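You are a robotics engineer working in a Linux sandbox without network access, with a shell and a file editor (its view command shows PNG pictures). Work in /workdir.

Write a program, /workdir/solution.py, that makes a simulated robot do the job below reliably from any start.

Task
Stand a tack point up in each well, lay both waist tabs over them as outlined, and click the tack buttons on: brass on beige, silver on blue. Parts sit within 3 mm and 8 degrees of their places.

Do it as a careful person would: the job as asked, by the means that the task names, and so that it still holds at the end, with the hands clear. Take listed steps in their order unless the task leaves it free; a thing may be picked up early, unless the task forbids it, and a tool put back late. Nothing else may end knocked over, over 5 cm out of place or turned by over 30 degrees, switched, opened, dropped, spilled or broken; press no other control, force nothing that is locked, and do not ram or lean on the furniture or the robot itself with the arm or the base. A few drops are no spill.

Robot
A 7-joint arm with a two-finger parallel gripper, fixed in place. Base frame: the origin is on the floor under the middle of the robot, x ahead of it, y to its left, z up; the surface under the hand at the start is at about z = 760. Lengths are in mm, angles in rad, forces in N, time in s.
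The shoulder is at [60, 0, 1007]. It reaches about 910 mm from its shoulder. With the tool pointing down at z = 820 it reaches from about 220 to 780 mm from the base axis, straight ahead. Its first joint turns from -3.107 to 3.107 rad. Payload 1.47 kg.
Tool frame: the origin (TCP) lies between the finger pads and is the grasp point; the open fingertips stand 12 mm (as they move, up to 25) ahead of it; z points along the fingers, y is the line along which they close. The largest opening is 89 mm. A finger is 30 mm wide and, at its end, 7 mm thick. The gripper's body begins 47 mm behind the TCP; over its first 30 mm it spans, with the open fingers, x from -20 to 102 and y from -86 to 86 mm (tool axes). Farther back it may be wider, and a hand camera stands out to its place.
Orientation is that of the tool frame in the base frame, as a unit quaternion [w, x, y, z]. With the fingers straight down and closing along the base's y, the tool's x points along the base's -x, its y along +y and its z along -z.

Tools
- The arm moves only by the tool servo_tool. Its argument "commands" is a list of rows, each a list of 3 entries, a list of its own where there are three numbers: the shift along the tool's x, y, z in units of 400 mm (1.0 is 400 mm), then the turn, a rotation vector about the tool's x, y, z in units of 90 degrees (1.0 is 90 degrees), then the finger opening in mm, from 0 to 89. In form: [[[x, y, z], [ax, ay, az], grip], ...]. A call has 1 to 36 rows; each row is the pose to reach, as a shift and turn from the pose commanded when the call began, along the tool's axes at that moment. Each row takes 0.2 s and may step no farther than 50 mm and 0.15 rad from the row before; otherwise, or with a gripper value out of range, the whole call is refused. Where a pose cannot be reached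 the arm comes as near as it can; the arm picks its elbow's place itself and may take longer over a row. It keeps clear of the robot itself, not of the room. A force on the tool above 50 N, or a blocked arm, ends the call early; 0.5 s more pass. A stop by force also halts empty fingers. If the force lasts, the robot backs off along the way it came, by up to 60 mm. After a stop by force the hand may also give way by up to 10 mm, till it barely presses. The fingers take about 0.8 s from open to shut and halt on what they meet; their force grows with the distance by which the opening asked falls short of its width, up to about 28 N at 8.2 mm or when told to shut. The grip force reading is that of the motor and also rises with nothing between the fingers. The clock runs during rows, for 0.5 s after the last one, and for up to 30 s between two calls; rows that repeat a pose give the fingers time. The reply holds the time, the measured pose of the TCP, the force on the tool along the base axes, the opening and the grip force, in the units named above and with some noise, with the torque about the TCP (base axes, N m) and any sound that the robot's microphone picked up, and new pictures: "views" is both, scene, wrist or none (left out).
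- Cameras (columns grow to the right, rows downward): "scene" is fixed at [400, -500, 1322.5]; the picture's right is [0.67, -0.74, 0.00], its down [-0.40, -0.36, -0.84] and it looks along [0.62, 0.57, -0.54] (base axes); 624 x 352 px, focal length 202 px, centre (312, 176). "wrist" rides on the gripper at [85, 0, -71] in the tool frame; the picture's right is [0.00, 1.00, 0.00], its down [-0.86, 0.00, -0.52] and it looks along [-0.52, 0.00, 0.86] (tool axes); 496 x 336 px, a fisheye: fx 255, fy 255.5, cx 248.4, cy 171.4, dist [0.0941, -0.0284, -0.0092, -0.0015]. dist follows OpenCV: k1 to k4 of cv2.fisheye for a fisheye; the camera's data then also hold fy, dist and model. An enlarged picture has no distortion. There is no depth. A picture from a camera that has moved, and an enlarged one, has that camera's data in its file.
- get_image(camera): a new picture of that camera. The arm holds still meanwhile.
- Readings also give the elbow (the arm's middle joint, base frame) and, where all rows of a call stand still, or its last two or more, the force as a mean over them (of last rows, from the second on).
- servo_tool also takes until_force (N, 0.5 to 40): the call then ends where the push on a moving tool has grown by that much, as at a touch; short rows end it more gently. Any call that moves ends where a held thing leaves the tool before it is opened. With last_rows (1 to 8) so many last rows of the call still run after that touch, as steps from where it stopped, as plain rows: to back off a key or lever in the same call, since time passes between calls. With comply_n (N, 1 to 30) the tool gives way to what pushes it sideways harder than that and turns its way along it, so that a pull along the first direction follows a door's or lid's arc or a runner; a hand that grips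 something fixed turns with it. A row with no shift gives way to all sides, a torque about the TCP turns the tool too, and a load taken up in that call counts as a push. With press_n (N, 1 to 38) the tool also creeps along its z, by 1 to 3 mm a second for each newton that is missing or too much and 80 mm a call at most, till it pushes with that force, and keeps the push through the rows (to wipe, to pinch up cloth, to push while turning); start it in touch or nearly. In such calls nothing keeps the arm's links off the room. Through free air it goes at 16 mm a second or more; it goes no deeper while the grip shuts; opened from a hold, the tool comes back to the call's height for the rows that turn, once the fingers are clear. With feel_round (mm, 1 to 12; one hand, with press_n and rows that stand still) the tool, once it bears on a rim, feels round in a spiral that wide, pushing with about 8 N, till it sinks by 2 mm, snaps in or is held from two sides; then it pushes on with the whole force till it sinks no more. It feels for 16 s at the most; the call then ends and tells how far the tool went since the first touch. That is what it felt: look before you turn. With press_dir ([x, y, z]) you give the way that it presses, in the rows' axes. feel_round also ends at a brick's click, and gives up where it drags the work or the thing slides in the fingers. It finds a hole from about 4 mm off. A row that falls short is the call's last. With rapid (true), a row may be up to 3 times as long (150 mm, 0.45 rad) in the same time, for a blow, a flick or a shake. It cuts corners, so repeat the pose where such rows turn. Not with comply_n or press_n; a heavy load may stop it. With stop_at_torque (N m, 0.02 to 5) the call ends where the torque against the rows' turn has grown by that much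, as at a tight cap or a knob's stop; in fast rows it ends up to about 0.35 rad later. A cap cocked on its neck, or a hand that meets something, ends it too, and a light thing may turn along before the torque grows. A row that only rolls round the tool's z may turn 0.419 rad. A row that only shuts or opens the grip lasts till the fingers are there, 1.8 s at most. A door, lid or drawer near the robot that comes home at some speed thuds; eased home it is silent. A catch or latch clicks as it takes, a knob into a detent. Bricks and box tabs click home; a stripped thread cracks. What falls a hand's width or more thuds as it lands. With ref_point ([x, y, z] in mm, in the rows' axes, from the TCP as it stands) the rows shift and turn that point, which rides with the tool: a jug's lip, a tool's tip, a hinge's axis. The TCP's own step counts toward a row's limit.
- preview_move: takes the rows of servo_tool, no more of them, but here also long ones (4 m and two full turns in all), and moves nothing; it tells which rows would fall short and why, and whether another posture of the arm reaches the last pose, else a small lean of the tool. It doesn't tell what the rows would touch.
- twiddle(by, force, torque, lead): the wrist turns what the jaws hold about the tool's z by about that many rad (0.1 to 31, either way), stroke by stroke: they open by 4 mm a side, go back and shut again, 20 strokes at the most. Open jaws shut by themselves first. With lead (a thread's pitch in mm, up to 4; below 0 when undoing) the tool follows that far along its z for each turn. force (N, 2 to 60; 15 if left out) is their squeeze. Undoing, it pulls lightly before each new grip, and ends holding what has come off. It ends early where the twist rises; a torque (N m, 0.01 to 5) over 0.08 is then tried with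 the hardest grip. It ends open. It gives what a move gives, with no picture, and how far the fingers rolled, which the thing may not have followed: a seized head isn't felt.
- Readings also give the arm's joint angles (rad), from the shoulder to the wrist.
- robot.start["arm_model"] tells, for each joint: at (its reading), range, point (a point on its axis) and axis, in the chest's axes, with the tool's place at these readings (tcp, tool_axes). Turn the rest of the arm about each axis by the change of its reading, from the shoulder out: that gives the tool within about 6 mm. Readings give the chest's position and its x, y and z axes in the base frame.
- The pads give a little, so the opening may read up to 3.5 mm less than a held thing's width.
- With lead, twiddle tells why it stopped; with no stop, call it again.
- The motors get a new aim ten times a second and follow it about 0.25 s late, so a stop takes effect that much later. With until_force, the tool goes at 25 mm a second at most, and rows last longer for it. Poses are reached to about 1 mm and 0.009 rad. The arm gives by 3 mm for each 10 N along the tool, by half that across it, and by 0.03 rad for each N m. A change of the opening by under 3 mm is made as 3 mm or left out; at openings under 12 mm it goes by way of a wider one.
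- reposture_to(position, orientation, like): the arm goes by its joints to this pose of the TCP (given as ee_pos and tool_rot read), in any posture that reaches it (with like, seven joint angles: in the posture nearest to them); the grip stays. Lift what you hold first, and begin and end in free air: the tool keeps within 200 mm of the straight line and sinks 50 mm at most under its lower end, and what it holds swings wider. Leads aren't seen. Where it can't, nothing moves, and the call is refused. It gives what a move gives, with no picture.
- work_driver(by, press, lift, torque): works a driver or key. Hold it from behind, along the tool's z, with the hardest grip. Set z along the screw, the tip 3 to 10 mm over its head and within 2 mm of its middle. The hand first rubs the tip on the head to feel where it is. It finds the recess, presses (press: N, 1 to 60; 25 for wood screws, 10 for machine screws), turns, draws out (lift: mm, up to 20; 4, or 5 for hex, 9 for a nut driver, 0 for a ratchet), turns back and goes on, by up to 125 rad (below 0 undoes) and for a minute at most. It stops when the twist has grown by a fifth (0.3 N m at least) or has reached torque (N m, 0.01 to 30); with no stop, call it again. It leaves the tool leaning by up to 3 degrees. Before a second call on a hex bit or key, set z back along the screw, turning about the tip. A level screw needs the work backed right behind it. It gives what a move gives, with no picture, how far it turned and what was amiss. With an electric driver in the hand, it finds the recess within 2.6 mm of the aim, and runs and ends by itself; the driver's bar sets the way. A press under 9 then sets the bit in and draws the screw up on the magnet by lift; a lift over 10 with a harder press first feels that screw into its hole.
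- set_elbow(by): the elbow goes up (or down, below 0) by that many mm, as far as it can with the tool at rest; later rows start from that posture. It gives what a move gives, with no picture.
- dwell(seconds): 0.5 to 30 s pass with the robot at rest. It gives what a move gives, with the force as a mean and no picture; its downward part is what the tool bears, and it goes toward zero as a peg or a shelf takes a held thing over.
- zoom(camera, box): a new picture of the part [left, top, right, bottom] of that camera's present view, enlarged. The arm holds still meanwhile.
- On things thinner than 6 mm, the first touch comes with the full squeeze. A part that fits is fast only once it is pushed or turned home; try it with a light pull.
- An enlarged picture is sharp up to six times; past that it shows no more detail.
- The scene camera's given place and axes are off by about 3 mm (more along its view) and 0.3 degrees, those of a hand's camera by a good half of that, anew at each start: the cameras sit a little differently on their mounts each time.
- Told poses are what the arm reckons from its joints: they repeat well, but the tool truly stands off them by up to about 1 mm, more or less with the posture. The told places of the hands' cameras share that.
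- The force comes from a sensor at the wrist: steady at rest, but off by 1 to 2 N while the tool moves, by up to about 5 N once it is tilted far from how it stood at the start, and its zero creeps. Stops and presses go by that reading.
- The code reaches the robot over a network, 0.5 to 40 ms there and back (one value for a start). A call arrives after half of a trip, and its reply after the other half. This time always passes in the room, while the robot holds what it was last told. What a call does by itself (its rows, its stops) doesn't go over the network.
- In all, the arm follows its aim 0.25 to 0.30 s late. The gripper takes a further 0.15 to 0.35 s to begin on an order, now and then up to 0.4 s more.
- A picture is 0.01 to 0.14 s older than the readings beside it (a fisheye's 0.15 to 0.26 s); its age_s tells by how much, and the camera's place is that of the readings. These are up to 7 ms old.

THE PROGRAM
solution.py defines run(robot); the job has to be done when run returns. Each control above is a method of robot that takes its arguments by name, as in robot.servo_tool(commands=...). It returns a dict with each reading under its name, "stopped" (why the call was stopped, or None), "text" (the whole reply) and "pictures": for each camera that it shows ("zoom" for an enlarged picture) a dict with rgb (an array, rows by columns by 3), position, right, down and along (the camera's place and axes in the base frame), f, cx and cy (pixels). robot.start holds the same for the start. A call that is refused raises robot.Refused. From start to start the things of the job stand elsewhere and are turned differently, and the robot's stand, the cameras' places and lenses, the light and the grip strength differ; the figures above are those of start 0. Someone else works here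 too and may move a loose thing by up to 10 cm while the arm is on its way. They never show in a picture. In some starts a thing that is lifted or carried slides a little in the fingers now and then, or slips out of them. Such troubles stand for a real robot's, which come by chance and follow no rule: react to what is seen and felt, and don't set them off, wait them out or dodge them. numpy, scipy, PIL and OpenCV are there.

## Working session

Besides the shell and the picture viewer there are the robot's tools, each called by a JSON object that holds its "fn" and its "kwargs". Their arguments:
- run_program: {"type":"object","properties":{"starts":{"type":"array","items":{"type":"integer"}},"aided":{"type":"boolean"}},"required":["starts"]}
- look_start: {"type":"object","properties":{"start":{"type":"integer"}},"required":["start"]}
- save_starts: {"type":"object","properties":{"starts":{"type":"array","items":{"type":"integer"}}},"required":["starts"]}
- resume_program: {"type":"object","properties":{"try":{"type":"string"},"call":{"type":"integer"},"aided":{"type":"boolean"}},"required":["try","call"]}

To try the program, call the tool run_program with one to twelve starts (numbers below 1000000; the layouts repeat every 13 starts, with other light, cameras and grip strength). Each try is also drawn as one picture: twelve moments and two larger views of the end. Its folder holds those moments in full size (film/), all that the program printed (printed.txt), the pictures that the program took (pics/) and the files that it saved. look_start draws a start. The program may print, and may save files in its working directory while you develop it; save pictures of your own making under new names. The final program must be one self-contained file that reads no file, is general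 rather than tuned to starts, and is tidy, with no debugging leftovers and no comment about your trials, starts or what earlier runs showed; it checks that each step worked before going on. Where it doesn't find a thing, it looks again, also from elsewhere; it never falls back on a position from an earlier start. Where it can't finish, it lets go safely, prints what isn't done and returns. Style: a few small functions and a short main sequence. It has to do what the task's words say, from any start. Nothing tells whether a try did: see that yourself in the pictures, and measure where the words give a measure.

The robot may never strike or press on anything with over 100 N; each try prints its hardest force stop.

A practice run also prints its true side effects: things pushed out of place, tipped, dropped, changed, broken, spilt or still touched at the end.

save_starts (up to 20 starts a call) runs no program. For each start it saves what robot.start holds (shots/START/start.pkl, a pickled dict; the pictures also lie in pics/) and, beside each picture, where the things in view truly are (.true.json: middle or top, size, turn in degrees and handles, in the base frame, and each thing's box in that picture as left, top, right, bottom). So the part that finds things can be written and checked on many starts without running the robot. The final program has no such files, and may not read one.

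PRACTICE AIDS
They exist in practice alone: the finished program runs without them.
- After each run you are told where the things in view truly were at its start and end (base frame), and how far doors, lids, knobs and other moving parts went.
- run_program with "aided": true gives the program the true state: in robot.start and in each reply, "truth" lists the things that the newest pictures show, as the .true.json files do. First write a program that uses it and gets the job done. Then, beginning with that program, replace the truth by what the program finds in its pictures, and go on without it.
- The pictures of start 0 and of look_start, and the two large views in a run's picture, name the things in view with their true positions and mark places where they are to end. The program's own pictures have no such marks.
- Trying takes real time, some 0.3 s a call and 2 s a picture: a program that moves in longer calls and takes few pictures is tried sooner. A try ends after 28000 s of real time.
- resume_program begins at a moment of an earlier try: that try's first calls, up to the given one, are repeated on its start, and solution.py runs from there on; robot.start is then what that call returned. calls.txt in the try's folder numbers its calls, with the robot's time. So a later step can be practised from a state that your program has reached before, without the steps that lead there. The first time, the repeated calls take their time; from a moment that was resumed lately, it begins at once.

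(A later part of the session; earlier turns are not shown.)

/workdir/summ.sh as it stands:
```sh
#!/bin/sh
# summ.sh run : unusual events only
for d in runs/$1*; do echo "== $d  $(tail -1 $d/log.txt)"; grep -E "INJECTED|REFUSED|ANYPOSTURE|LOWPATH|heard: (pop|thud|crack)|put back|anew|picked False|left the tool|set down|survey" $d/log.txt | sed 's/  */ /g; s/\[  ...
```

```bash
cd /workdir
./summ.sh 024; for s in 52 53 56 62; do echo "== $s"; awk '/===== the beige tab/,0' runs/024_start$s/log.txt | grep -E "INJECTED|tabs |  tab |[0-9] tab [0-9n]|shut|lower|put back|tab in hand" | sed 's/stopped in row [0-9]*: the force on the tool changed.*/TOUCH/; s/  */ /g; s/\[ /[/g' | cut -c1-135 | tail -22; done
```

```text
== runs/024_start52  1035 1645 end
   picked:  832
   put:  181 229 485 707 1032
   survey:  69 458 621 811
   INJECTED:  178 226 908
   set:  148
== runs/024_start53   581  823 end
   put:  138 215 578
   survey:  69
   INJECTED:  135 212 418 504
== runs/024_start56   682 1029 end
   put:  110 167 679
   survey:  81 429
   INJECTED:  107 164 555
   jig:  35
== runs/024_start62   903 1385 end
   put:  98 145 450
   survey:  69 624
   INJECTED:  95 142 743
   set:  256 366
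== 52
 883 1429 tabs beige (0.53 [352.1 499.57] [0.19 0.18]) (0.80 [340.9 509.37] [0.21 0.2 ]) (0.84 [389.9 556.97] [0.1 0.05]) (0.90 [258.3 
 893 1445 tab 0.92 0.71 [260.14 611.62 776.53] [49.34 0.66 0.41] T:beige [-0.1 0.4 -2.5] tilt 0 yaw 50.0
 899 1452 tab near 0.97 [260.12 611.68 776.53] [49.43 0.66 0.41] T:beige [-0.1 0.3 -0.5] tilt 0 yaw 50.0
 901 1458 lower [-0.07 0.19 0.03] 
 902 1461 shut 35.90 [-1.0, 0.5, 0.3]
 908 1471 INJECTED tab 0.90 [376.62 561.09 855.02]
 920 1483 tabs beige (0.50 [350.5 499.7] [0.19 0.19]) (0.77 [340.7 510.9] [0.21 0.19]) (0.71 [384.1 551.5] [0.29 0.36])
 930 1498 tab 0.64 0.42 [340.85 507.19 776.53] [314.43 5.42 -5.6 ] T:copper [-8.8 8.8 0.5] tilt 0
 940 1511 tab 0.53 0.43 [385.46 551.3 782.32] [321.97 7.57 -5.81] T:beige [0.5 -1.3 0.7] tilt 28 yaw -38.0
 943 1515 tabs beige (0.80 [340.32 510.51] [0.16 0.15]) (0.46 [410.32 530.11] [0.27 0.33]) (0.72 [386.52 549.71] [0.26 0.33])
 953 1531 tab 0.62 0.37 [342.47 509.43 774.62] [314.56 -1.99 2.26] T:copper [-10.5 6.6 2.4] tilt 0
 963 1543 tab 0.53 0.43 [385.43 551.11 783.47] [321.93 7.88 -6.68] T:beige [0.6 -1.1 -0.5] tilt 28 yaw -38.0
 966 1547 tabs beige (0.48 [353.69 500.09] [0.14 0.14]) (0.82 [341.09 509.89] [0.15 0.16]) (0.73 [380.29 554.69] [0.26 0.33])
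 976 1562 tab 0.64 0.40 [340.68 507.26 775.93] [314.41 5.43 -5.71] T:copper [-8.7 8.7 1.1] tilt 0
 986 1575 tab 0.53 0.45 [385.32 551.17 782.98] [321.9 7.21 -6. ] T:beige [0.7 -1.2 0. ] tilt 28 yaw -38.0
 989 1579 tabs beige (0.52 [351.47 500.11] [0.19 0.18]) (0.79 [341.67 509.91] [0.21 0.19]) (0.51 [323.47 528.11] [0.2 0.1]) (0.72 [385.
 999 1594 tab 0.63 0.43 [340.44 507.37 775.5 ] [314.5 5.63 -5.65] T:copper [-8.4 8.6 1.5] tilt 0
1009 1607 tab 0.52 0.45 [385.33 551.32 784.43] [322.02 -3.01 2.58] T:beige [0.7 -1.3 -1.4] tilt 28 yaw -38.0
1012 1611 tabs beige (0.81 [341.14 510.49] [0.15 0.14]) (0.49 [406.94 532.89] [0.28 0.34]) (0.74 [383.14 552.49] [0.26 0.32])
1022 1626 tab 0.63 0.42 [340.47 507.34 776.21] [314.41 5.72 -5.99] T:copper [-8.5 8.7 0.8] tilt 0
1032 1640 tab 0.54 0.46 [385.34 551.21 783.25] [321.93 7.2 -5.82] T:beige [0.7 -1.2 -0.2] tilt 28 yaw -38.0
1032 1640 put back [257.4 608.6 795.4]
== 53
 448 644 lower [0.2 0.2 -0.07] 
 449 646 shut 35.80 [1.4, -0.8, 3.6]
 458 652 tab in hand 0.60 [3.22 0.21 18.69] [2.47 -0.59 20.9 ] [-1.26 -0.05 0.1 ] T:beige [0.3 0.7 -0.3] tilt 1 yaw -47.0
 464 662 lower [-0.08 -0.25 9.37] TOUCH
 467 670 lower [-0.18 0.35 -0.03] TOUCH
 479 684 tabs blue (0.73 [186.62 630.95] [-0.44 -0.29])
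 489 698 tab 0.89 0.61 [188.67 629.42 776.07] [49.12 0.12 0.18] T:blue [0.3 1.6 -2.1] tilt 0 yaw 49.0
 495 708 tab near 0.97 [188.6 629.73 776.07] [49.11 0.12 0.18] T:blue [0.4 1.3 -0.1] tilt 0 yaw 49.0
 497 713 lower [-0.07 -0.25 0.17] 
 498 715 shut 35.80 [0.3, 0.2, 0.2]
 504 724 INJECTED tab 0.54 [274.5 512.59 855.05]
 516 737 tabs blue (0.65 [279.1 508.82] [-0.47 -0.29])
 526 750 tab 0.49 0.30 [283.06 508.71 777.07] [358.83 -1.14 -1.79] T:blue [-0.1 -0.7 8.9] tilt 18 yaw -2.0
 529 753 tabs blue (0.70 [282.55 505.72] [-0.43 -0.28])
 539 765 tab 0.49 0.28 [283.03 508.53 777.41] [358.96 -1.81 -2.01] T:blue [-0. -0.5 8.6] tilt 18 yaw -2.0
 542 770 tabs blue (0.53 [380.65 504.92] [-0.25 -0.1 ])
 552 785 tab 0.39 0.33 [382.9 503.31 770.05] [132.71 6.87 -7.33] T:none
 555 788 tabs blue (0.80 [280.48 507.02] [-0.45 -0.29])
 565 801 tab 0.49 0.31 [283.24 508.39 777.94] [358.46 -2. -2.39] T:blue [-0.2 -0.4 8.1] tilt 18 yaw -2.0
 568 805 tabs blue (0.49 [273.52 509.22] [-0.45 -0.29])
 578 818 tab 0.49 0.30 [282.77 508.39 777.53] [-1.24 -2.07 -2.27] T:blue [0.2 -0.4 8.5] tilt 18 yaw -2.0
 578 818 put back [186.3 626.8 795. ]
== 56
 530 827 tab 0.62 0.44 [189.67 501.31 776.21] [314.78 -6.36 6.33] T:copper [-9.7 5.7 1.8] tilt 0
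 540 839 tab 0.91 0.76 [83.4 650.17 776.04] [50.2 0.28 0.59] T:beige [0.6 -0.2 -2. ] tilt 0 yaw 50.0
 546 848 tab near 0.98 [83.33 649.93 776.04] [50.12 0.28 0.59] T:beige [0.7 0.1 -0. ] tilt 0 yaw 50.0
 548 854 lower [-0.38 -0.05 -0.3 ] 
 549 856 shut 36.00 [-0.7, -1.4, 1.1]
 555 865 INJECTED tab 0.46 [161.47 585.27 854.89]
 567 878 tabs beige (0.47 [198.51 490.86] [0.06 0.09]) (0.83 [187.31 500.66] [0.06 0.1 ]) (0.81 [171.91 586.06] [0.18 0.26])
 577 891 tab 0.59 0.45 [189.77 501.32 776.05] [314.78 -6.78 6.84] T:copper [-9.8 5.7 1. ] tilt 0
 587 904 tab 0.48 0.40 [172.57 584.2 782.31] [5.74 -4.3 -5.66] T:beige [1.4 -1.2 -0.3] tilt 18 yaw 6.0
 590 907 tabs beige (0.53 [198.09 491.19] [0.1 0.12]) (0.83 [188.29 500.99] [0.09 0.12]) (0.71 [172.89 583.59] [0.18 0.26])
 600 922 tab 0.62 0.46 [190.24 501.06 776.33] [314.74 -6.78 7.02] T:copper [-10.2 5.9 0.7] tilt 0
 610 934 tab 0.49 0.40 [172.44 584.12 782.04] [5.74 -5.17 -6.05] T:beige [1.6 -1.1 -0. ] tilt 18 yaw 6.0
 613 938 tabs beige (0.81 [187.73 501.72] [0.07 0.09]) (0.51 [166.73 587.12] [0.18 0.26])
 623 951 tab 0.62 0.45 [189.86 501.19 776.01] [314.79 -7.07 7.04] T:copper [-9.9 5.8 1. ] tilt 0
 633 964 tab 0.50 0.41 [172.58 584.48 781.59] [5.15 -4.71 -6.29] T:beige [1.4 -1.5 0.4] tilt 18 yaw 6.0
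 636 968 tabs beige (0.48 [197.5 490.99] [0.05 0.08]) (0.88 [187.7 500.79] [0.07 0.11]) (0.47 [162.5 583.39] [0.18 0.26]) (0.86 [172.3 
 646 981 tab 0.60 0.46 [189.85 501.4 776.15] [314.76 -6.99 7.03] T:copper [-9.8 5.6 0.8] tilt 0
 656 993 tab 0.49 0.39 [172.4 584.5 781.64] [5.24 -5.83 -5.5 ] T:beige [1.6 -1.5 0.4] tilt 18 yaw 6.0
 659 997 tabs beige (0.83 [188.32 501.92] [0.06 0.1 ]) (0.62 [168.72 585.92] [0.18 0.26])
 669 1011 tab 0.61 0.44 [189.89 501.41 775.99] [314.77 -6.28 6.36] T:copper [-9.9 5.6 1. ] tilt 0
 679 1024 tab 0.49 0.39 [172.68 584.3 781.94] [5.27 -5.54 -5.65] T:beige [1.3 -1.3 0.1] tilt 18 yaw 6.0
 679 1024 put back [80.9 647.1 794.5]
== 62
 765 1186 tab 0.57 0.50 [361.34 470.36 779.73] [358.02 -3.12 -3.93] T:beige [0.7 0.6 0.3] tilt 9 yaw -2.0
 771 1195 tab near 0.91 [361.62 470.57 779.73] [358.04 -3.12 -3.93] T:beige [0.4 0.4 2.3] tilt 9 yaw -2.0
 773 1199 lower [0.15 -0. 8.93] TOUCH
 781 1211 tabs beige (0.89 [359.62 470.74] [0.11 0.27]) (0.53 [349.82 472.14] [0.11 0.27])
 791 1224 tab 0.57 0.51 [361.47 470.42 779.72] [357.92 -4.29 -3.83] T:beige [0.5 0.6 0.3] tilt 9 yaw -2.0
 797 1232 tab near 0.93 [361.71 470.48 779.72] [358.01 -4.29 -3.83] T:beige [0.3 0.5 2.3] tilt 9 yaw -2.0
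 799 1236 lower [0.13 1.41 8.46] TOUCH
 807 1247 tabs beige (0.87 [359.62 470.74] [0.11 0.27]) (0.51 [349.82 472.14] [0.11 0.27])
 817 1261 tab 0.58 0.45 [361.66 469.99 779.26] [358.08 -4.15 -3.48] T:beige [0.3 1. 0.7] tilt 9 yaw -2.0
 827 1273 tab 0.36 0.41 [351.76 470.62 778.88] [177.96 -5.1 -2.35] T:beige [10.2 0.4 1.1] tilt 9 yaw -2.0
 830 1277 tabs beige (0.77 [361.12 468.68] [0.08 0.24]) (0.45 [351.32 470.08] [0.09 0.25])
 840 1290 tab 0.58 0.51 [361.55 470.34 780.01] [358.09 -3.06 -3.93] T:beige [0.4 0.7 -0. ] tilt 9 yaw -2.0
 846 1299 tab near 0.91 [361.69 470.26 780.01] [358.15 -3.06 -3.93] T:beige [0.3 0.7 2. ] tilt 9 yaw -2.0
 848 1303 lower [0.39 0.74 8.55] TOUCH
 856 1314 tabs beige (0.50 [349.82 470.74] [0.11 0.27]) (0.90 [359.62 470.74] [0.11 0.27])
 866 1329 tab 0.57 0.51 [361.58 470.37 779.67] [358.06 -3.57 -3.84] T:beige [0.4 0.6 0.3] tilt 9 yaw -2.0
 872 1337 tab near 0.91 [361.64 470.46 779.67] [358.09 -3.57 -3.84] T:beige [0.4 0.5 2.3] tilt 9 yaw -2.0
 874 1341 lower [-0.5 0.47 8.69] TOUCH
 882 1353 tabs beige (0.90 [359.62 470.74] [0.11 0.27]) (0.54 [349.82 472.14] [0.11 0.27])
 892 1368 tab 0.58 0.50 [361.43 470.36 779.3 ] [357.86 -5.06 -3.75] T:beige [0.6 0.6 0.7] tilt 9 yaw -2.0
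 898 1376 tab near 0.95 [361.76 470.44 779.3 ] [357.88 -5.06 -3.75] T:beige [0.2 0.6 2.7] tilt 9 yaw -2.0
 900 1381 lower [0.06 0.99 8.49] TOUCH
```

```bash
cd /workdir && python3 - <<'EOF'
import cv2, numpy as np
ims=[cv2.imread(f'runs/024_start{s}/film.png')[600:1000,665:1255] for s in (52,53,56,62)]
cv2.imwrite('v/a.png',np.vstack([np.hstack(ims[:2]),np.hstack(ims[2:])]))
EOF
```

```text
(no output)
```

View /workdir/v/a.png

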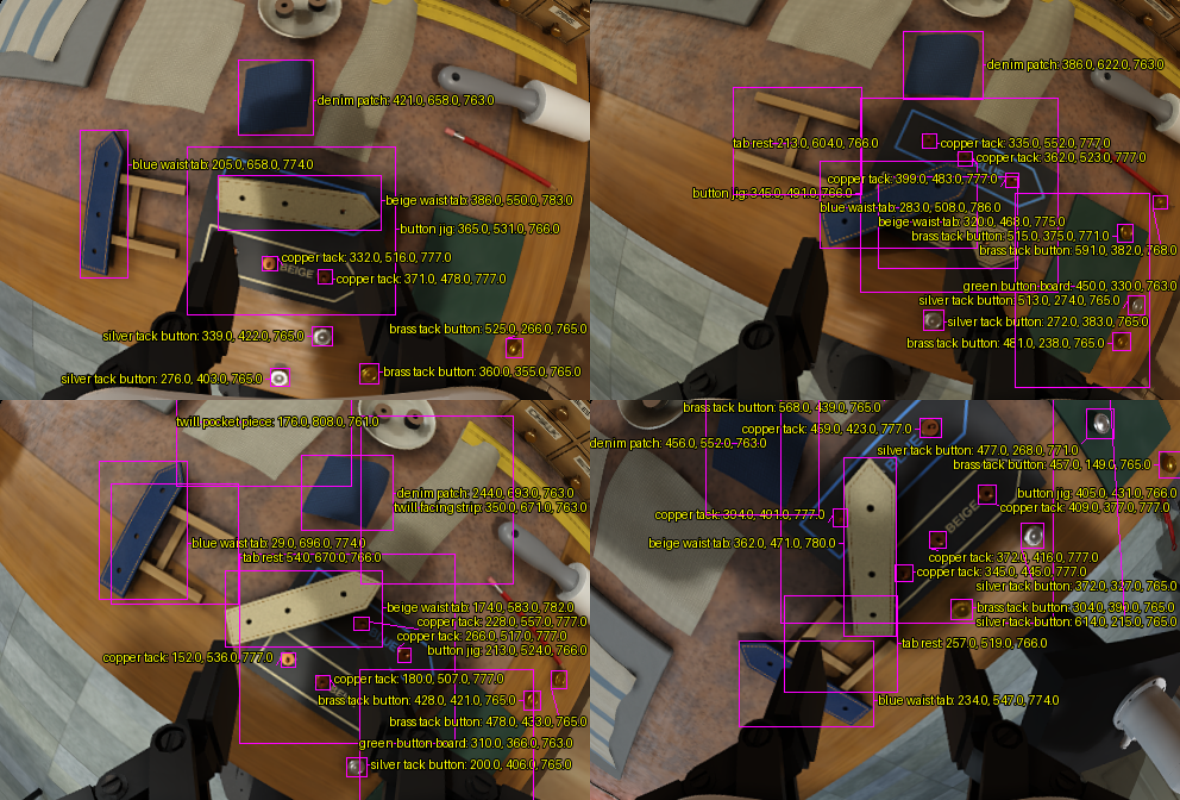

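```bash
cd /workdir && ls && wc -l src/*.py && cat build.sh && cat src/a_head.py src/b_geom.py src/c_models.py
```

```text
__pycache__
ba.py
base.py
build.sh
cal.pkl
det.pkl
dev.py
exp1.py
exp10.py
exp11.py
exp12.py
exp13.py
exp14.py
exp15.py
exp2.py
exp3.py
exp4.py
exp5.py
exp6.py
exp7.py
exp8.py
exp9.py
expR.py
id.pkl
mont.py
pics
picsat.py
runs
shots
show.sh
show_truth.py
solution.py
src
src_v1
src_v2
start0
stats.py
summ.sh
t_cal.py
t_clut.py
t_det.py
t_det2.py
t_det3.py
t_geo.py
t_hand.py
t_id.py
t_id2.py
t_k.py
t_lay.py
t_pin.py
t_plan.py
t_prof.py
t_s37.py
t_seat.py
t_st.py
t_sv2.py
t_sv3.py
t_sv4.py
t_sv5.py
t_sv6.py
t_sv7.py
t_sv8.py
t_well.py
v
vis.py
xcommon.py
   25 src/a_head.py
   45 src/b_geom.py
   83 src/c_models.py
  126 src/d_fit.py
   89 src/e_parts.py
  126 src/f_arm.py
   65 src/g_jig.py
  164 src/h_bench.py
  131 src/i_plan.py
  139 src/j_handle.py
  203 src/k_steps.py
   23 src/z_main.py
 1219 total
#!/bin/sh
# build.sh dev [exp.py] -> solution.py with logging (exp.py replaces run);  build.sh -> final, log lines stripped
cd /workdir
if [ "$1" = dev ]; then shift; cat src/*.py xcommon.py "$@" > solution.py
else cat src/*.py | grep -v -E '^\s*(log\(|spy\(robot\))' > solution.py; fi
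python3 -m py_compile solution.py && wc -l solution.py
"""Sets jeans buttons: tacks into the jig's wells, waist tabs over them, buttons clicked on top.

Everything is found in the hand camera's pictures by fitting edge models of the things.
Lengths are in mm, angles in rad, places in the base frame.
"""
from collections import namedtuple
from functools import lru_cache
from itertools import islice, product

import cv2
import numpy as np
from scipy import ndimage
from scipy.optimize import least_squares
from scipy.spatial.transform import Rotation

UP = np.array([0.0, 0.0, 1.0])
TABLE = 760.0       # nominal level of the table
HIGH = 1130.0       # a level of the TCP above all the furniture
FREE = TABLE + 180  # the level of the TCP above which a leaning hand may swing
CARRY = TABLE + 70  # the level of the fingertips on their way over the table
JIG_HALF, JIG_HEIGHT, WELL_DEPTH = (90.0, 64.0), 13.0, 3.0
TAB_WIDTH, TAB_HEIGHT, BOARD_HEIGHT = 36.0, 4.0, 6.0
WELLS = (-52.0, -12.0, 42.0)                # along the jig, and along a tab
ROWS = {"beige": -34.0, "blue": 34.0}       # across the jig
TAB_COLOURS = {"beige": (0.22, 0.32), "blue": (-0.45, -0.32)}   # redness, yellowness

# ---------------------------------------------------------------- geometry

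def unit(v):
    return v / (np.linalg.norm(v, axis=-1, keepdims=True) + 1e-12)


def heading(angle):
    return np.array([np.cos(angle), np.sin(angle), 0.0])


def bearing(v):
    return np.arctan2(v[1], v[0])


def wrap(angle):
    return (angle + np.pi) % (2 * np.pi) - np.pi


def any_within(places, point, radius):
    """Whether one of the places is that near to the point, seen from above."""
    return any(np.linalg.norm((place - point)[:2]) < radius for place in places)


def turn(vector):
    return cv2.Rodrigues(np.array(vector, float))[0]


def project(pic, points):
    """Pixel places of points in a pinhole or fisheye picture."""
    d = points - pic["position"]
    x, y, z = d @ pic["right"], d @ pic["down"], d @ pic["along"]
    if "dist" in pic:
        r = np.hypot(x, y) + 1e-9
        angle = np.arctan2(r, z)
        gain = angle * np.polyval([*pic["dist"][::-1], 1], angle ** 2) / r
    else:
        gain = 1 / np.maximum(z, 1e-3)
    return np.stack([pic["cx"] + pic["f"] * x * gain, pic["cy"] + pic.get("fy", pic["f"]) * y * gain], -1)


def onto_level(eye, points, z):
    """Where the rays from the eye through the points meet the level z."""
    return eye + (points - eye) * (z - eye[2]) / (points[..., 2:] - eye[2])


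# ---------------------------------------------------------------- edge models
# A model maps a pose and the camera's place to edge points, their tangents and which are seen.

def polygon(corners, step):
    corners = np.c_[corners, np.zeros(len(corners))]
    points, tangents = [], []
    for a, b in zip(corners, np.roll(corners, -1, 0)):
        length = np.linalg.norm(b - a)
        along = np.linspace(2, length - 2, int(length / step))
        points += [a + s * unit(b - a) for s in along]
        tangents += [unit(b - a)] * len(along)
    return np.array(points), np.array(tangents)


def circle(x, y, radius, count):
    a = np.arange(count) * 2 * np.pi / count
    radial = np.c_[np.cos(a), np.sin(a), 0 * a]
    return [x, y, 0] + radius * radial, np.cross(UP, radial)


def arrow(back, shoulder, tip, half, y=0.0):
    return polygon(np.array([[back, -half], [shoulder, -half], [tip, 0], [shoulder, half], [back, half]]) + [0, y], 3.0)


class Flat:
    """Edges in one plane. Pose: place, heading, and lean about the base's x and y."""

    def __init__(self, *pieces):
        self.points, self.tangents = (np.vstack(p) for p in zip(*pieces))

    @staticmethod
    def axes(pose):
        return turn([pose[4], pose[5], 0]) @ turn(pose[3] * UP)

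    def at(self, pose):
        return pose[:3] + self.points @ self.axes(pose).T

    def __call__(self, pose, eye, cull=True):
        return self.at(pose), self.tangents @ self.axes(pose).T, np.ones(len(self.points), bool)


class Turned:
    """A body of revolution, given by (height, radius) of its outline and of further rings on its faces.

    Pose: the middle, then the rotation that takes its axis from upright.
    Only edges that stand more than front ahead of the axis, toward the camera, count as seen."""

    def __init__(self, profile, rings, front=-np.inf):
        self.height, self.radius, self.front = profile[-1][0], max(r for _, r in profile), front
        self.profile = np.array(profile) - [self.height / 2, 0]
        pieces = [circle(0, 0, r, int(14 + 4 * r)) for _, r in rings]
        self.points = np.vstack([p + (h - self.height / 2) * UP for (p, _), (h, _) in zip(pieces, rings)])
        self.tangents = np.vstack([t for _, t in pieces])
        walls = [(np.arange(a[0] + 0.5, b[0], 0.8), a[1]) for a, b in zip(self.profile, self.profile[1:]) if a[1] == b[1]]
        self.walls = np.array([(h, side * r) for hs, r in walls for h in hs for side in (-1, 1)])

    def rise(self, tilt):
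        """How far the middle is above the lowest point."""
        return (self.profile @ [-np.cos(tilt), np.sin(tilt)]).max()

    def __call__(self, pose, eye, cull=True):
        R = turn([pose[3], pose[4], 0])
        sight = unit((eye - pose[:3]) @ R)
        side = unit(np.cross(UP, sight + 1e-6))
        points = np.vstack([self.points, self.walls[:, :1] * UP + self.walls[:, 1:] * side])
        tangents = np.vstack([self.tangents, np.tile(UP, (len(self.walls), 1))])
        seen = None
        if cull:
            ray = points[:, None] + np.arange(0.6, 20, 0.7)[:, None] * sight
            bound = np.interp(ray[..., 2], *self.profile.T, left=0, right=0)
            seen = ~(np.hypot(ray[..., 0], ray[..., 1]) < bound - 0.15).any(1)
            seen &= (np.linalg.norm(np.cross(tangents, sight), axis=1) > 0.35) & (points @ np.cross(side, UP) > self.front)
        return pose[:3] + points @ R.T, tangents @ R.T, seen


JIG = Flat(*[arrow(-77.5 - d, 59.07 + 0.39 * d, 81.38 + 1.48 * d, 20.51 + d, y) for y in (-34, 34) for d in (-1.15, 1.15)])
TAB = Flat(arrow(-75, 57, 78, 18), *[circle(x, 0, 2.85, 16) for x in (-52, -12, 42)])
TACK_SHAPE = [(0, 6.4), (0.4, 7), (1.75, 7), (2.5, 6.2), (2.51, 2), (13, 2), (15, 0.5)], [(0.3, 6.9), (1.75, 7), (2.5, 6.2), (13, 2)]
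TACK = Turned(*TACK_SHAPE)
HELD_TACK = Turned(*TACK_SHAPE, front=2.5)               # the rim that shows beside the fingers
POINT = Turned([(0, 2), (6, 2), (8, 0.5)], [(6, 2)])     # what stands out of a tab
BUTTON = Turned([(0, 6.05), (3.4, 6.05), (4.5, 9.45), (10, 9.45), (11, 8.55)], [(0, 3.4), (0, 6.05), (4.5, 9.45), (10, 9.45), (11, 8.55), (11, 7.35)])
```

```bash
cd /workdir && cat src/d_fit.py src/e_parts.py
```

```text
# ---------------------------------------------------------------- fitting models to pictures

DARK = 14.0
TONES = np.array([[1 / 3, 2, 0], [1 / 3, -2, 1], [1 / 3, 0, -1]], np.float32)


def tones(rgb):
    """Brightness, redness and yellowness on a log scale; shadows change the last two little."""
    return np.log(rgb + DARK) @ TONES


def plan(pic, centre, half, step):
    """Tones of the picture laid onto the level of centre (rows along y), and where they are valid."""
    s = np.arange(-round(half / step), round(half / step) + 1) * step
    x, y = np.meshgrid(s, s)
    uv = project(pic, centre + np.dstack([x, y, 0 * x])).astype(np.float32)
    shrink = step * pic["f"] / np.linalg.norm(centre - pic["position"])
    rgb = cv2.GaussianBlur(pic["rgb"].astype(np.float32), (0, 0), max(0.4 * shrink, 0.3))
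    valid = ((uv > 1) & (uv < np.array(rgb.shape[1::-1]) - 2)).all(-1)
    return tones(cv2.remap(rgb, uv, None, cv2.INTER_LINEAR, borderMode=cv2.BORDER_REPLICATE)), valid


def edge_field(tone, valid, blur=1.0):
    """Direction of the edges as a doubled angle, with a length near 1 where they are clear."""
    gx, gy = (ndimage.gaussian_filter(tone, (blur, blur, 0), order=o) for o in ((0, 1, 0), (1, 0, 0)))
    z = ((gx + 1j * gy) ** 2).sum(-1) / ((gx ** 2 + gy ** 2).sum(-1) + (0.03 / blur) ** 2) * valid
    return np.dstack([z.real, z.imag]).astype(np.float32)


def stencil(model, pose, eye, step, size):
    """The model's edges as they would lie in a plan on the pose's level; all directions count about alike."""
    points, tangents, seen = model(pose, eye)
    at = onto_level(eye, points[seen], pose[2])
    along = onto_level(eye, points[seen] + 0.1 * tangents[seen], pose[2]) - at
    angle = 2 * np.arctan2(along[:, 1], along[:, 0])
    col, row = (np.round((at - pose[:3])[:, :2] / step).astype(int).clip(-size, size) + size).T
    weight = 1 / (0.02 + np.exp(2 * np.cos(angle - angle[:, None]) - 2).mean(1))
    image = np.zeros((2 * size + 1, 2 * size + 1, 2), np.float32)
    np.add.at(image, (row, col), -(weight * [np.cos(angle), np.sin(angle)]).T / weight.sum())
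    return image


def score_maps(model, pics, centre, attitudes, span, step, heights=(0.0,)):
    """For each attitude and height: (the pose at centre, a plan of how well the model matches all pictures)."""
    size = int(np.linalg.norm(model.points, axis=1).max() * (1.5 if isinstance(model, Turned) else 1.1) / step)
    fields = [edge_field(*plan(pic, centre, (round(span / step) + size) * step, step)) for pic in pics]
    for attitude in attitudes:
        pose = np.r_[centre, attitude]
        maps = [cv2.matchTemplate(field, stencil(model, pose, pic["position"], step, size), cv2.TM_CCORR)
                for pic, field in zip(pics, fields)]
        for dz in heights:
            shifts = [(onto_level(pic["position"], centre + dz * UP, centre[2]) - centre)[:2] / step for pic in pics]
            moved = [cv2.warpAffine(m, np.c_[np.eye(2), -shift], m.shape[::-1]) for m, shift in zip(maps, shifts)]
            yield np.r_[centre + dz * UP, attitude], np.mean(moved, axis=0)


def search(model, pics, centre, attitudes, span, step, heights=(0.0,)):
    """The best match (score, pose) for each attitude and height within span of centre, best first."""
    found = []
    for pose, scores in score_maps(model, pics, centre, attitudes, span, step, heights):
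        _, score, _, cell = cv2.minMaxLoc(scores)
        pose[:2] += (np.array(cell) - len(scores) // 2) * step
        found.append((score, pose))
    return sorted(found, key=lambda f: -f[0])


def agreement(model, pics, pose):
    """The match of the model at just this pose."""
    return search(model, pics, pose[:3], [pose[3:]], 0.25, 0.25)[0][0]


def peaks(model, pic, centre, attitudes, span, step, least):
    """All separate matches (score, pose) in a picture that score more than least."""
    best = which = 0
    for number, (_, scores) in enumerate(score_maps(model, [pic], centre, attitudes, span, step)):
        which, best = np.where(scores > best, number, which), np.maximum(best, scores)
    cells = np.argwhere((best == ndimage.maximum_filter(best, int(15 / step))) & (best > least))
    return [(best[row, col], np.r_[centre + np.r_[np.array([col, row]) - len(best) // 2, 0] * step, attitudes[which[row, col]]])
            for row, col in cells]


def nearest_edges(model, pose, pic, reach):
    """For each visible model point the edge near it: (point numbers, pixel, normal in mm a pixel, weight)."""
    points, tangents, seen = model(pose, pic["position"])
    uv = project(pic, points)
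    along = unit(project(pic, points + 0.1 * tangents) - uv)
    scale = pic["f"] / np.mean((points - pic["position"]) @ pic["along"])
    index = np.flatnonzero(seen & (uv > 4).all(1) & (uv < np.array(pic["rgb"].shape[1::-1]) - 5).all(1))
    uv, normal = uv[index], along[index] @ [[0, 1], [-1, 0]]
    blur = max(0.8, 0.12 * scale)
    s = np.arange(-reach * scale - 3 * blur, reach * scale + 3 * blur, 0.25)
    at = (uv[:, None] + s[:, None] * normal[:, None]).astype(np.float32)
    if len(index) == 0:
        return index, uv, normal, np.zeros(0)
    rgb = cv2.remap(cv2.GaussianBlur(pic["rgb"].astype(np.float32), (0, 0), 0.6 * blur), at, None, cv2.INTER_LINEAR)
    change = ndimage.gaussian_filter1d(rgb, 3 * blur, axis=1, order=1) / (ndimage.gaussian_filter1d(rgb, 24 * blur, axis=1) + DARK)
    slope = np.linalg.norm(change @ TONES, axis=2) * 4 * blur
    peaks = slope * (slope == ndimage.maximum_filter1d(slope, 3, axis=1))
    strength = peaks / (peaks + 0.06) * np.exp(-0.5 * (s / (0.6 * reach * scale)) ** 2)
    best = strength.argmax(1)
    return index, uv + s[best, None] * normal, normal / scale, strength.max(1)


def misfit(model, pose, pic, edges):
    index, uv, normal, weight = edges
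    return ((project(pic, model(pose, pic["position"], False)[0][index]) - uv) * normal).sum(1) * weight


def refine(model, pose, pics, reaches, free=None):
    """Pulls the model onto the pictures' edges. Returns (how well they agree, 0 to 1; pose)."""
    free = np.arange(len(pose)) if free is None else np.array(free)
    scale = np.r_[1, 1, 1, np.full(len(pose) - 3, 1 / np.abs(model.points).max())][free]
    for reach in reaches:
        edges = [nearest_edges(model, pose, pic, reach) for pic in pics]

        def moved(change):
            return pose + np.bincount(free, change * scale, len(pose))

        def errors(change):
            return np.concatenate([misfit(model, moved(change), p, e) for p, e in zip(pics, edges)] + [0.03 * change])

        pose = moved(least_squares(errors, np.zeros(len(free)), loss="cauchy", f_scale=0.25 * reach, max_nfev=6).x)
    weights = np.concatenate([nearest_edges(model, pose, pic, reaches[-1])[3] for pic in pics])
    return weights.sum() / max(len(weights), 30), pose


# ---------------------------------------------------------------- telling parts in pictures

Kind = namedtuple("Kind", "name model colour")
COPPER = Kind("tack", TACK, (1.15, 0.6))
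BRASS = Kind("brass button", BUTTON, (0.72, 1.2))
SILVER = Kind("silver button", BUTTON, (0.14, 0.09))
Part = namedtuple("Part", "kind pose")


def leanings(model, count):
    """Rotations that spread a part's axis evenly, count steps to half a turn. A tack can't stand on its point."""
    return [tilt * heading(a)[:2] for tilt in np.linspace(0, np.pi, count + 1) if model is BUTTON or tilt < 2.2
            for a in np.linspace(0, 2 * np.pi, max(1, round(2 * count * np.sin(tilt))), endpoint=False)]


def axis_of(pose):
    return turn([pose[3], pose[4], 0])[:, 2]


def colour_at(pic, point, half):
    """Redness and yellowness round a point."""
    return np.median(plan(pic, point, half, half / 8)[0], axis=(0, 1))[1:]


def weakest_sides(model, pic, pose):
    """How well the model matches in the three worst of eight sectors round its middle. Corners of other things fail here."""
    field, image = edge_field(*plan(pic, pose[:3], 15, 0.5)), stencil(model, pose, pic["position"], 0.5, 29)
    sector = np.floor(np.arctan2(*np.mgrid[-29:30, -29:30]) * 4 / np.pi) % 8
    pieces = [image * (sector == number)[..., None] for number in range(8)]
    scores = [cv2.matchTemplate(field, piece, cv2.TM_CCORR).max() / (np.linalg.norm(piece, axis=2).sum() + 1e-6) for piece in pieces]
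    return np.mean(sorted(scores)[:3])


def sightings(pic, centre, span, axes):
    """Places that may hold a part, as (promise, kind, place), in a square of the picture with these level axes."""
    pic, found = dict(pic, **{key: pic[key] @ axes for key in ("position", "right", "down", "along")}), []
    for model in (TACK, BUTTON):
        for score, pose in peaks(model, pic, centre @ axes, leanings(model, 9), span, 0.7, 0.4):
            shape, colour = (score + weakest_sides(model, pic, pose)) / 2, colour_at(pic, pose[:3], 0.65 * model.radius)
            found += [(shape - min(0.2 * np.linalg.norm(colour - kind.colour), 0.12), kind, axes @ pose[:3])
                      for kind in (COPPER, BRASS, SILVER) if kind.model is model]
    rivals = [max(promise for promise, _, other in found if any_within([other], place, 10)) for _, _, place in found]
    return [(promise - (rival - promise) / 2, kind, place) for (promise, kind, place), rival in zip(found, rivals)]


def tilt_of(pose):
    return np.arccos(np.clip(axis_of(pose)[2], -1, 1))


def foot_of(model, pose):
    """The level of a part's lowest point."""
    return pose[2] - model.rise(tilt_of(pose))


def fit_part(model, pics, point, span):
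    """The model's best pose near the point in two or more pictures: (score, pose). Upright is preferred."""
    found = search(model, pics, point, leanings(model, 12), span, 0.5, np.arange(TABLE + 2, TABLE + 32, 1.25) - point[2])
    guesses = list(islice((pose for _, pose in found if foot_of(model, pose) > TABLE - 2.5), 300))
    upright = [pose for pose in guesses if not pose[3:].any()]
    others = [pose for pose in guesses if axis_of(pose) @ axis_of(guesses[0]) < 0.85]
    poses = [refine(model, pose, pics, (1, 0.7, 0.4, 0.4))[1] for pose in guesses[:2] + upright[:1] + others[:1]]
    scores = [agreement(model, pics, pose) + 0.03 * (tilt_of(pose) < 0.1) for pose in poses]
    return max(scores), poses[np.argmax(scores)]


def likeliest_part(pics, point, span):
    """What part the views may show near the point: (score, part)."""
    (tack, tack_pose), (button, pose) = (fit_part(model, pics, point, span) for model in (TACK, BUTTON))
    if tack > button:
        redness = max(colour_at(pic, tack_pose[:3], 4)[0] for pic in pics)
        score, part = tack - 0.1 * (redness < 0.5), Part(COPPER, tack_pose)
    else:
        yellowness = np.median([colour_at(pic, pose[:3], 6)[1] for pic in pics])
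        score, part = button, Part(BRASS if yellowness > 0.65 else SILVER, pose)
    log("identify", tack, button, part.kind.name, part.pose[:3], np.degrees(tilt_of(part.pose)), np.median([colour_at(pic, part.pose[:3], 4) for pic in pics], axis=0), truth(part.pose[:3]))
    return score * (foot_of(part.kind.model, part.pose) > TABLE - 4), part


def identify(pics, point):
    """The part at the point or else near it, or None. A weak match may be the edge of a better one."""
    for span in (12, 28):
        score, part = likeliest_part(pics, point, span)
        if 0.4 < score < 0.65 and not any_within([point], part.pose[:3], 4):
            score, part = likeliest_part(pics, part.pose[:3], 12)
        if score > 0.45:
            return part
    return None
```

```bash
cd /workdir && cat src/f_arm.py src/g_jig.py
```

```text
# ---------------------------------------------------------------- the arm and its camera

SHOULDER = np.array([60.0, 0.0, 1007.0])
WRIST = 247.0         # how far the wrist's joint is behind the TCP
STRAIGHT_DOWN = 0.54  # the pitch at which the camera looks straight down


def attitude(yaw, pitch=0.0):
    """Tool axes with the camera looking toward yaw. At pitch 0 the fingers point straight down."""
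    c, s = np.cos(yaw), np.sin(yaw)
    return np.array([[-c, -s, 0], [-s, c, 0], [0, 0, -1.0]]) @ turn([0, pitch, 0])


def swing_level(R):
    """The lowest level from or to which the hand travels in this attitude."""
    return FREE if R[2, 2] > -0.98 else CARRY


def roll(p, R):
    """About what the last joint reads at this pose."""
    return wrap(bearing(p - SHOULDER) - bearing(R[:, 1]) - np.pi / 2)


def reachable(p, R, margin=0.0):
    wrist = p - WRIST * R[:, 2] - SHOULDER
    along = wrist @ R[:, 2]
    stretch = np.hypot(along, np.sqrt(wrist @ wrist - along ** 2) - 76)
    return stretch < 640 - margin and np.hypot(*wrist[:2]) > 170 and abs(roll(p, R)) < 2.75


def fingertips(opening):
    """How far the fingertips stand ahead of the TCP."""
    return np.sqrt(55 ** 2 - (opening / 2 - 9) ** 2) - 30


class Arm:
    def __init__(self, robot):
        self.robot, self.grip, self.clicks, self.pops = robot, 89.0, 0, 0
        self.note(robot.start)
        pic = robot.start["pictures"]["wrist"]
        self.lens = {key: pic[key] for key in ("f", "fy", "cx", "cy", "dist")}
        self.camera_axes = self.R.T @ np.c_[pic["right"], pic["down"], pic["along"]]
        self.mount = self.told_mount = np.r_[(pic["position"] - self.p) @ self.R @ self.camera_axes, 0, 0, 0]

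    def note(self, reply, aim=None):
        """Takes in a reply; aim is the pose that was commanded, kept as long as the tool is really there."""
        self.reply = reply
        heard = " ".join(line for line in reply["text"].splitlines() if line.startswith("heard"))
        self.clicks += "snap" in heard or "click" in heard
        self.pops += "pop" in heard
        self.p = np.array(reply["ee_pos"], float)
        self.R = Rotation.from_quat(np.roll(reply["tool_rot"], -1)).as_matrix()
        self.arrived = aim is not None and not reply["stopped"] and np.linalg.norm(aim[0] - self.p) < 3 and np.abs(aim[1] - self.R).max() < 0.025
        self.aim = aim if self.arrived else (self.p, self.R)
        return self.arrived

    def move(self, p=None, R=None, grip=None, step=40.0, hold=2, **options):
        """Goes straight to a pose and tells whether it got there."""
        here, axes = self.aim
        p, R = here if p is None else p, axes if R is None else R
        self.grip = self.grip if grip is None else float(grip)
        shift, swing = (p - here) @ axes, Rotation.from_matrix(axes.T @ R).as_rotvec()
        count = int(np.clip(np.ceil(max(np.linalg.norm(shift) / step, np.linalg.norm(swing) / 0.12)), 1, 36 - hold))
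        shares = np.minimum(np.arange(1, count + hold + 1) / count, 1)
        rows = [[list(s * shift / 400), list(s * swing / (np.pi / 2)), self.grip] for s in shares]
        return self.note(self.robot.servo_tool(commands=rows, **options), (p, R))

    def rise(self, level, step=40.0):
        """Goes straight up to the level, if it is lower."""
        if self.p[2] < level - 1:
            self.move(np.r_[self.aim[0][:2], level], step=step)

    def travel(self, p, R):
        """Goes through free air to a pose, ending with the elbow up. Where there is no such way,
        it tries from higher up, and then in any posture."""
        usual = dict(like=[bearing(p - WRIST * R[:, 2] - SHOULDER), 0.4, 0.0, 1.7, 0.0, 1.2, roll(p, R)])
        quaternion = np.roll(Rotation.from_matrix(R).as_quat(), 1)
        for level, posture in ((max(swing_level(R), swing_level(self.R)), usual), (FREE + 100, usual), (FREE, {})):
            self.rise(level)
            try:
                stopped = self.robot.reposture_to(position=list(p), orientation=list(quaternion), **posture)["stopped"]
            except self.robot.Refused:
                continue
            return self.note(self.robot.dwell(seconds=1.0), None if stopped else (p, R))
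        return False

    def face(self, point, distance, pitch=STRAIGHT_DOWN, swing=0.0, tip=0.0):
        """Aims the camera at the point from that distance. It looks toward the base, or is swung from there
        about the vertical, or tipped to one side; the pitch gives way where the arm wouldn't reach."""
        inward = bearing(SHOULDER - point)
        self.rise(CARRY + 70)
        for change in sorted(np.arange(-0.5, 0.85, 0.1), key=abs):
            R = turn(tip * heading(inward)) @ attitude(inward + swing, pitch + change)
            p, sight = point - R @ self.camera_axes @ (self.mount[:3] + distance * UP), R @ self.camera_axes[:, 2]
            p = p + sight * max(swing_level(R) - p[2], 0) / sight[2]
            if pitch + change > -0.01 and reachable(p, R) and self.travel(p, R):
                return True
        return False

    def look(self, points, margin):
        """An enlarged picture of one or more points and a margin round them."""
        camera = mounted(dict(self.lens, tcp=self.p, told=self.R @ self.camera_axes), self.mount)
        points = np.atleast_2d(points)
        uv = project(camera, points)
        u, v = (uv.min(0) + uv.max(0)) / 2
        size = max(np.ptp(uv, axis=0).max() / 2 + margin * camera["f"] / np.linalg.norm(points.mean(0) - camera["position"]), 42)
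        u, v = np.clip(u, size, 496 - size), np.clip(v, min(size, 168), max(336 - size, 168))
        box = np.clip([u - size, v - size, u + size, v + size], 0, [496, 336, 496, 336])
        return self.picture(self.robot.zoom(camera="wrist", box=[int(b) for b in box]), "zoom")

    def glance(self):
        """The camera's whole view."""
        return self.picture(self.robot.get_image(camera="wrist"), "wrist")

    def picture(self, reply, name):
        pic = reply["pictures"][name]
        told = np.c_[pic["right"], pic["down"], pic["along"]]
        self.seen = mounted(dict(pic, tcp=pic["position"] - told @ self.told_mount[:3], told=told), self.mount)
        return self.seen


def mounted(pic, mount):
    """The picture's camera data for a camera that sits on the hand as mount says (place, turn)."""
    A = pic["told"] @ turn(mount[3:])
    return dict(pic, position=pic["tcp"] + A @ mount[:3], right=A[:, 0], down=A[:, 1], along=A[:, 2])

# ---------------------------------------------------------------- the jig

class Unfinished(Exception):
    """The job can't be carried on."""


def match_flat(model, pic, centre, yaws, span, step):
    """The best match (score, pose) of a level model."""
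    return search(model, [pic], centre, [(yaw, 0, 0) for yaw in yaws], span, step)[0]


def spot_jig(arm):
    """Looks round from high up for the jig's outlines."""
    arm.rise(HIGH)
    start = bearing(arm.p)
    for swing in (0.3, 0.0, -0.3, 0.6, -0.6, 0.9, -0.9, 1.3, -1.3):
        point = 540 * heading(start + swing) + (TABLE + JIG_HEIGHT) * UP
        if arm.face(point, 480):
            score, pose = match_flat(JIG, arm.glance(), point, np.arange(0, 2 * np.pi, 0.05), 300, 1.6)
            if score > 0.78:
                return pose
    raise Unfinished("the jig was not found")


def fit_jig(pic, pose):
    """The jig's pose near the given one, in an uncalibrated picture."""
    _, pose = match_flat(JIG, pic, pose[:3], pose[3] + np.linspace(-0.05, 0.05, 9), 10, 0.6)
    return refine(JIG, pose, [pic], (2, 1.5, 1, 0.6, 0.6))


def calibrate(arm):
    """Finds the jig, and the camera's true place on the hand from views of it and a touch."""
    for _ in range(3):
        pose = spot_jig(arm)
        pics = [arm.look(JIG.at(pose), 20) for swing, pitch, distance in ((0, 0.5, 330), (2.1, 0, 220), (0, 0, 200), (-2.1, 0, 220))
                if arm.face(pose[:3], distance, pitch, swing)]
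        fits = [fit_jig(pic, pose) for pic in pics]
        if len(fits) < 3 or min(quality for quality, _ in fits) < 0.5:
            continue
        edges = [nearest_edges(JIG, fit, pic, 0.6) for (_, fit), pic in zip(fits, pics)]

        def errors(x, top=None):
            seen = [misfit(JIG, np.r_[x[6:], 0, 0], mounted(pic, x[:6]), e) for pic, e in zip(pics, edges)]
            return np.concatenate(seen + [(x[:6] - arm.told_mount) / np.repeat([4, 0.01], 3), [0 if top is None else 10 * (x[8] - top)]])

        result = least_squares(errors, np.r_[arm.mount, fits[0][1][:4]], x_scale="jac")
        top = touch(arm, result.x[6:9]) if result.fun.std() < 0.3 else None
        if top is not None:
            result = least_squares(errors, result.x, x_scale="jac", args=(top,))
            log('cal', result.x[:3] - arm.told_mount[:3], np.degrees(result.x[3:6]), result.x[6:], result.fun.std(), top)
            arm.mount = result.x[:6]
            return np.r_[result.x[6:], 0, 0]
    raise Unfinished("the views of the jig do not agree")


def touch(arm, point):
    """The level at which the shut fingers feel a surface near the point, or None."""
    p = point + fingertips(0) * UP
    arm.move(grip=0)
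    arm.travel(p + 50 * UP, attitude(bearing(SHOULDER - p)))
    arm.move(p + 6 * UP, until_force=3)
    level = None if arm.move(p - 5 * UP, step=0.7, until_force=2) else arm.p[2] - fingertips(0)
    arm.move(p + 50 * UP, grip=89)
    return level if level is not None and abs(level - point[2]) < 3 else None
```

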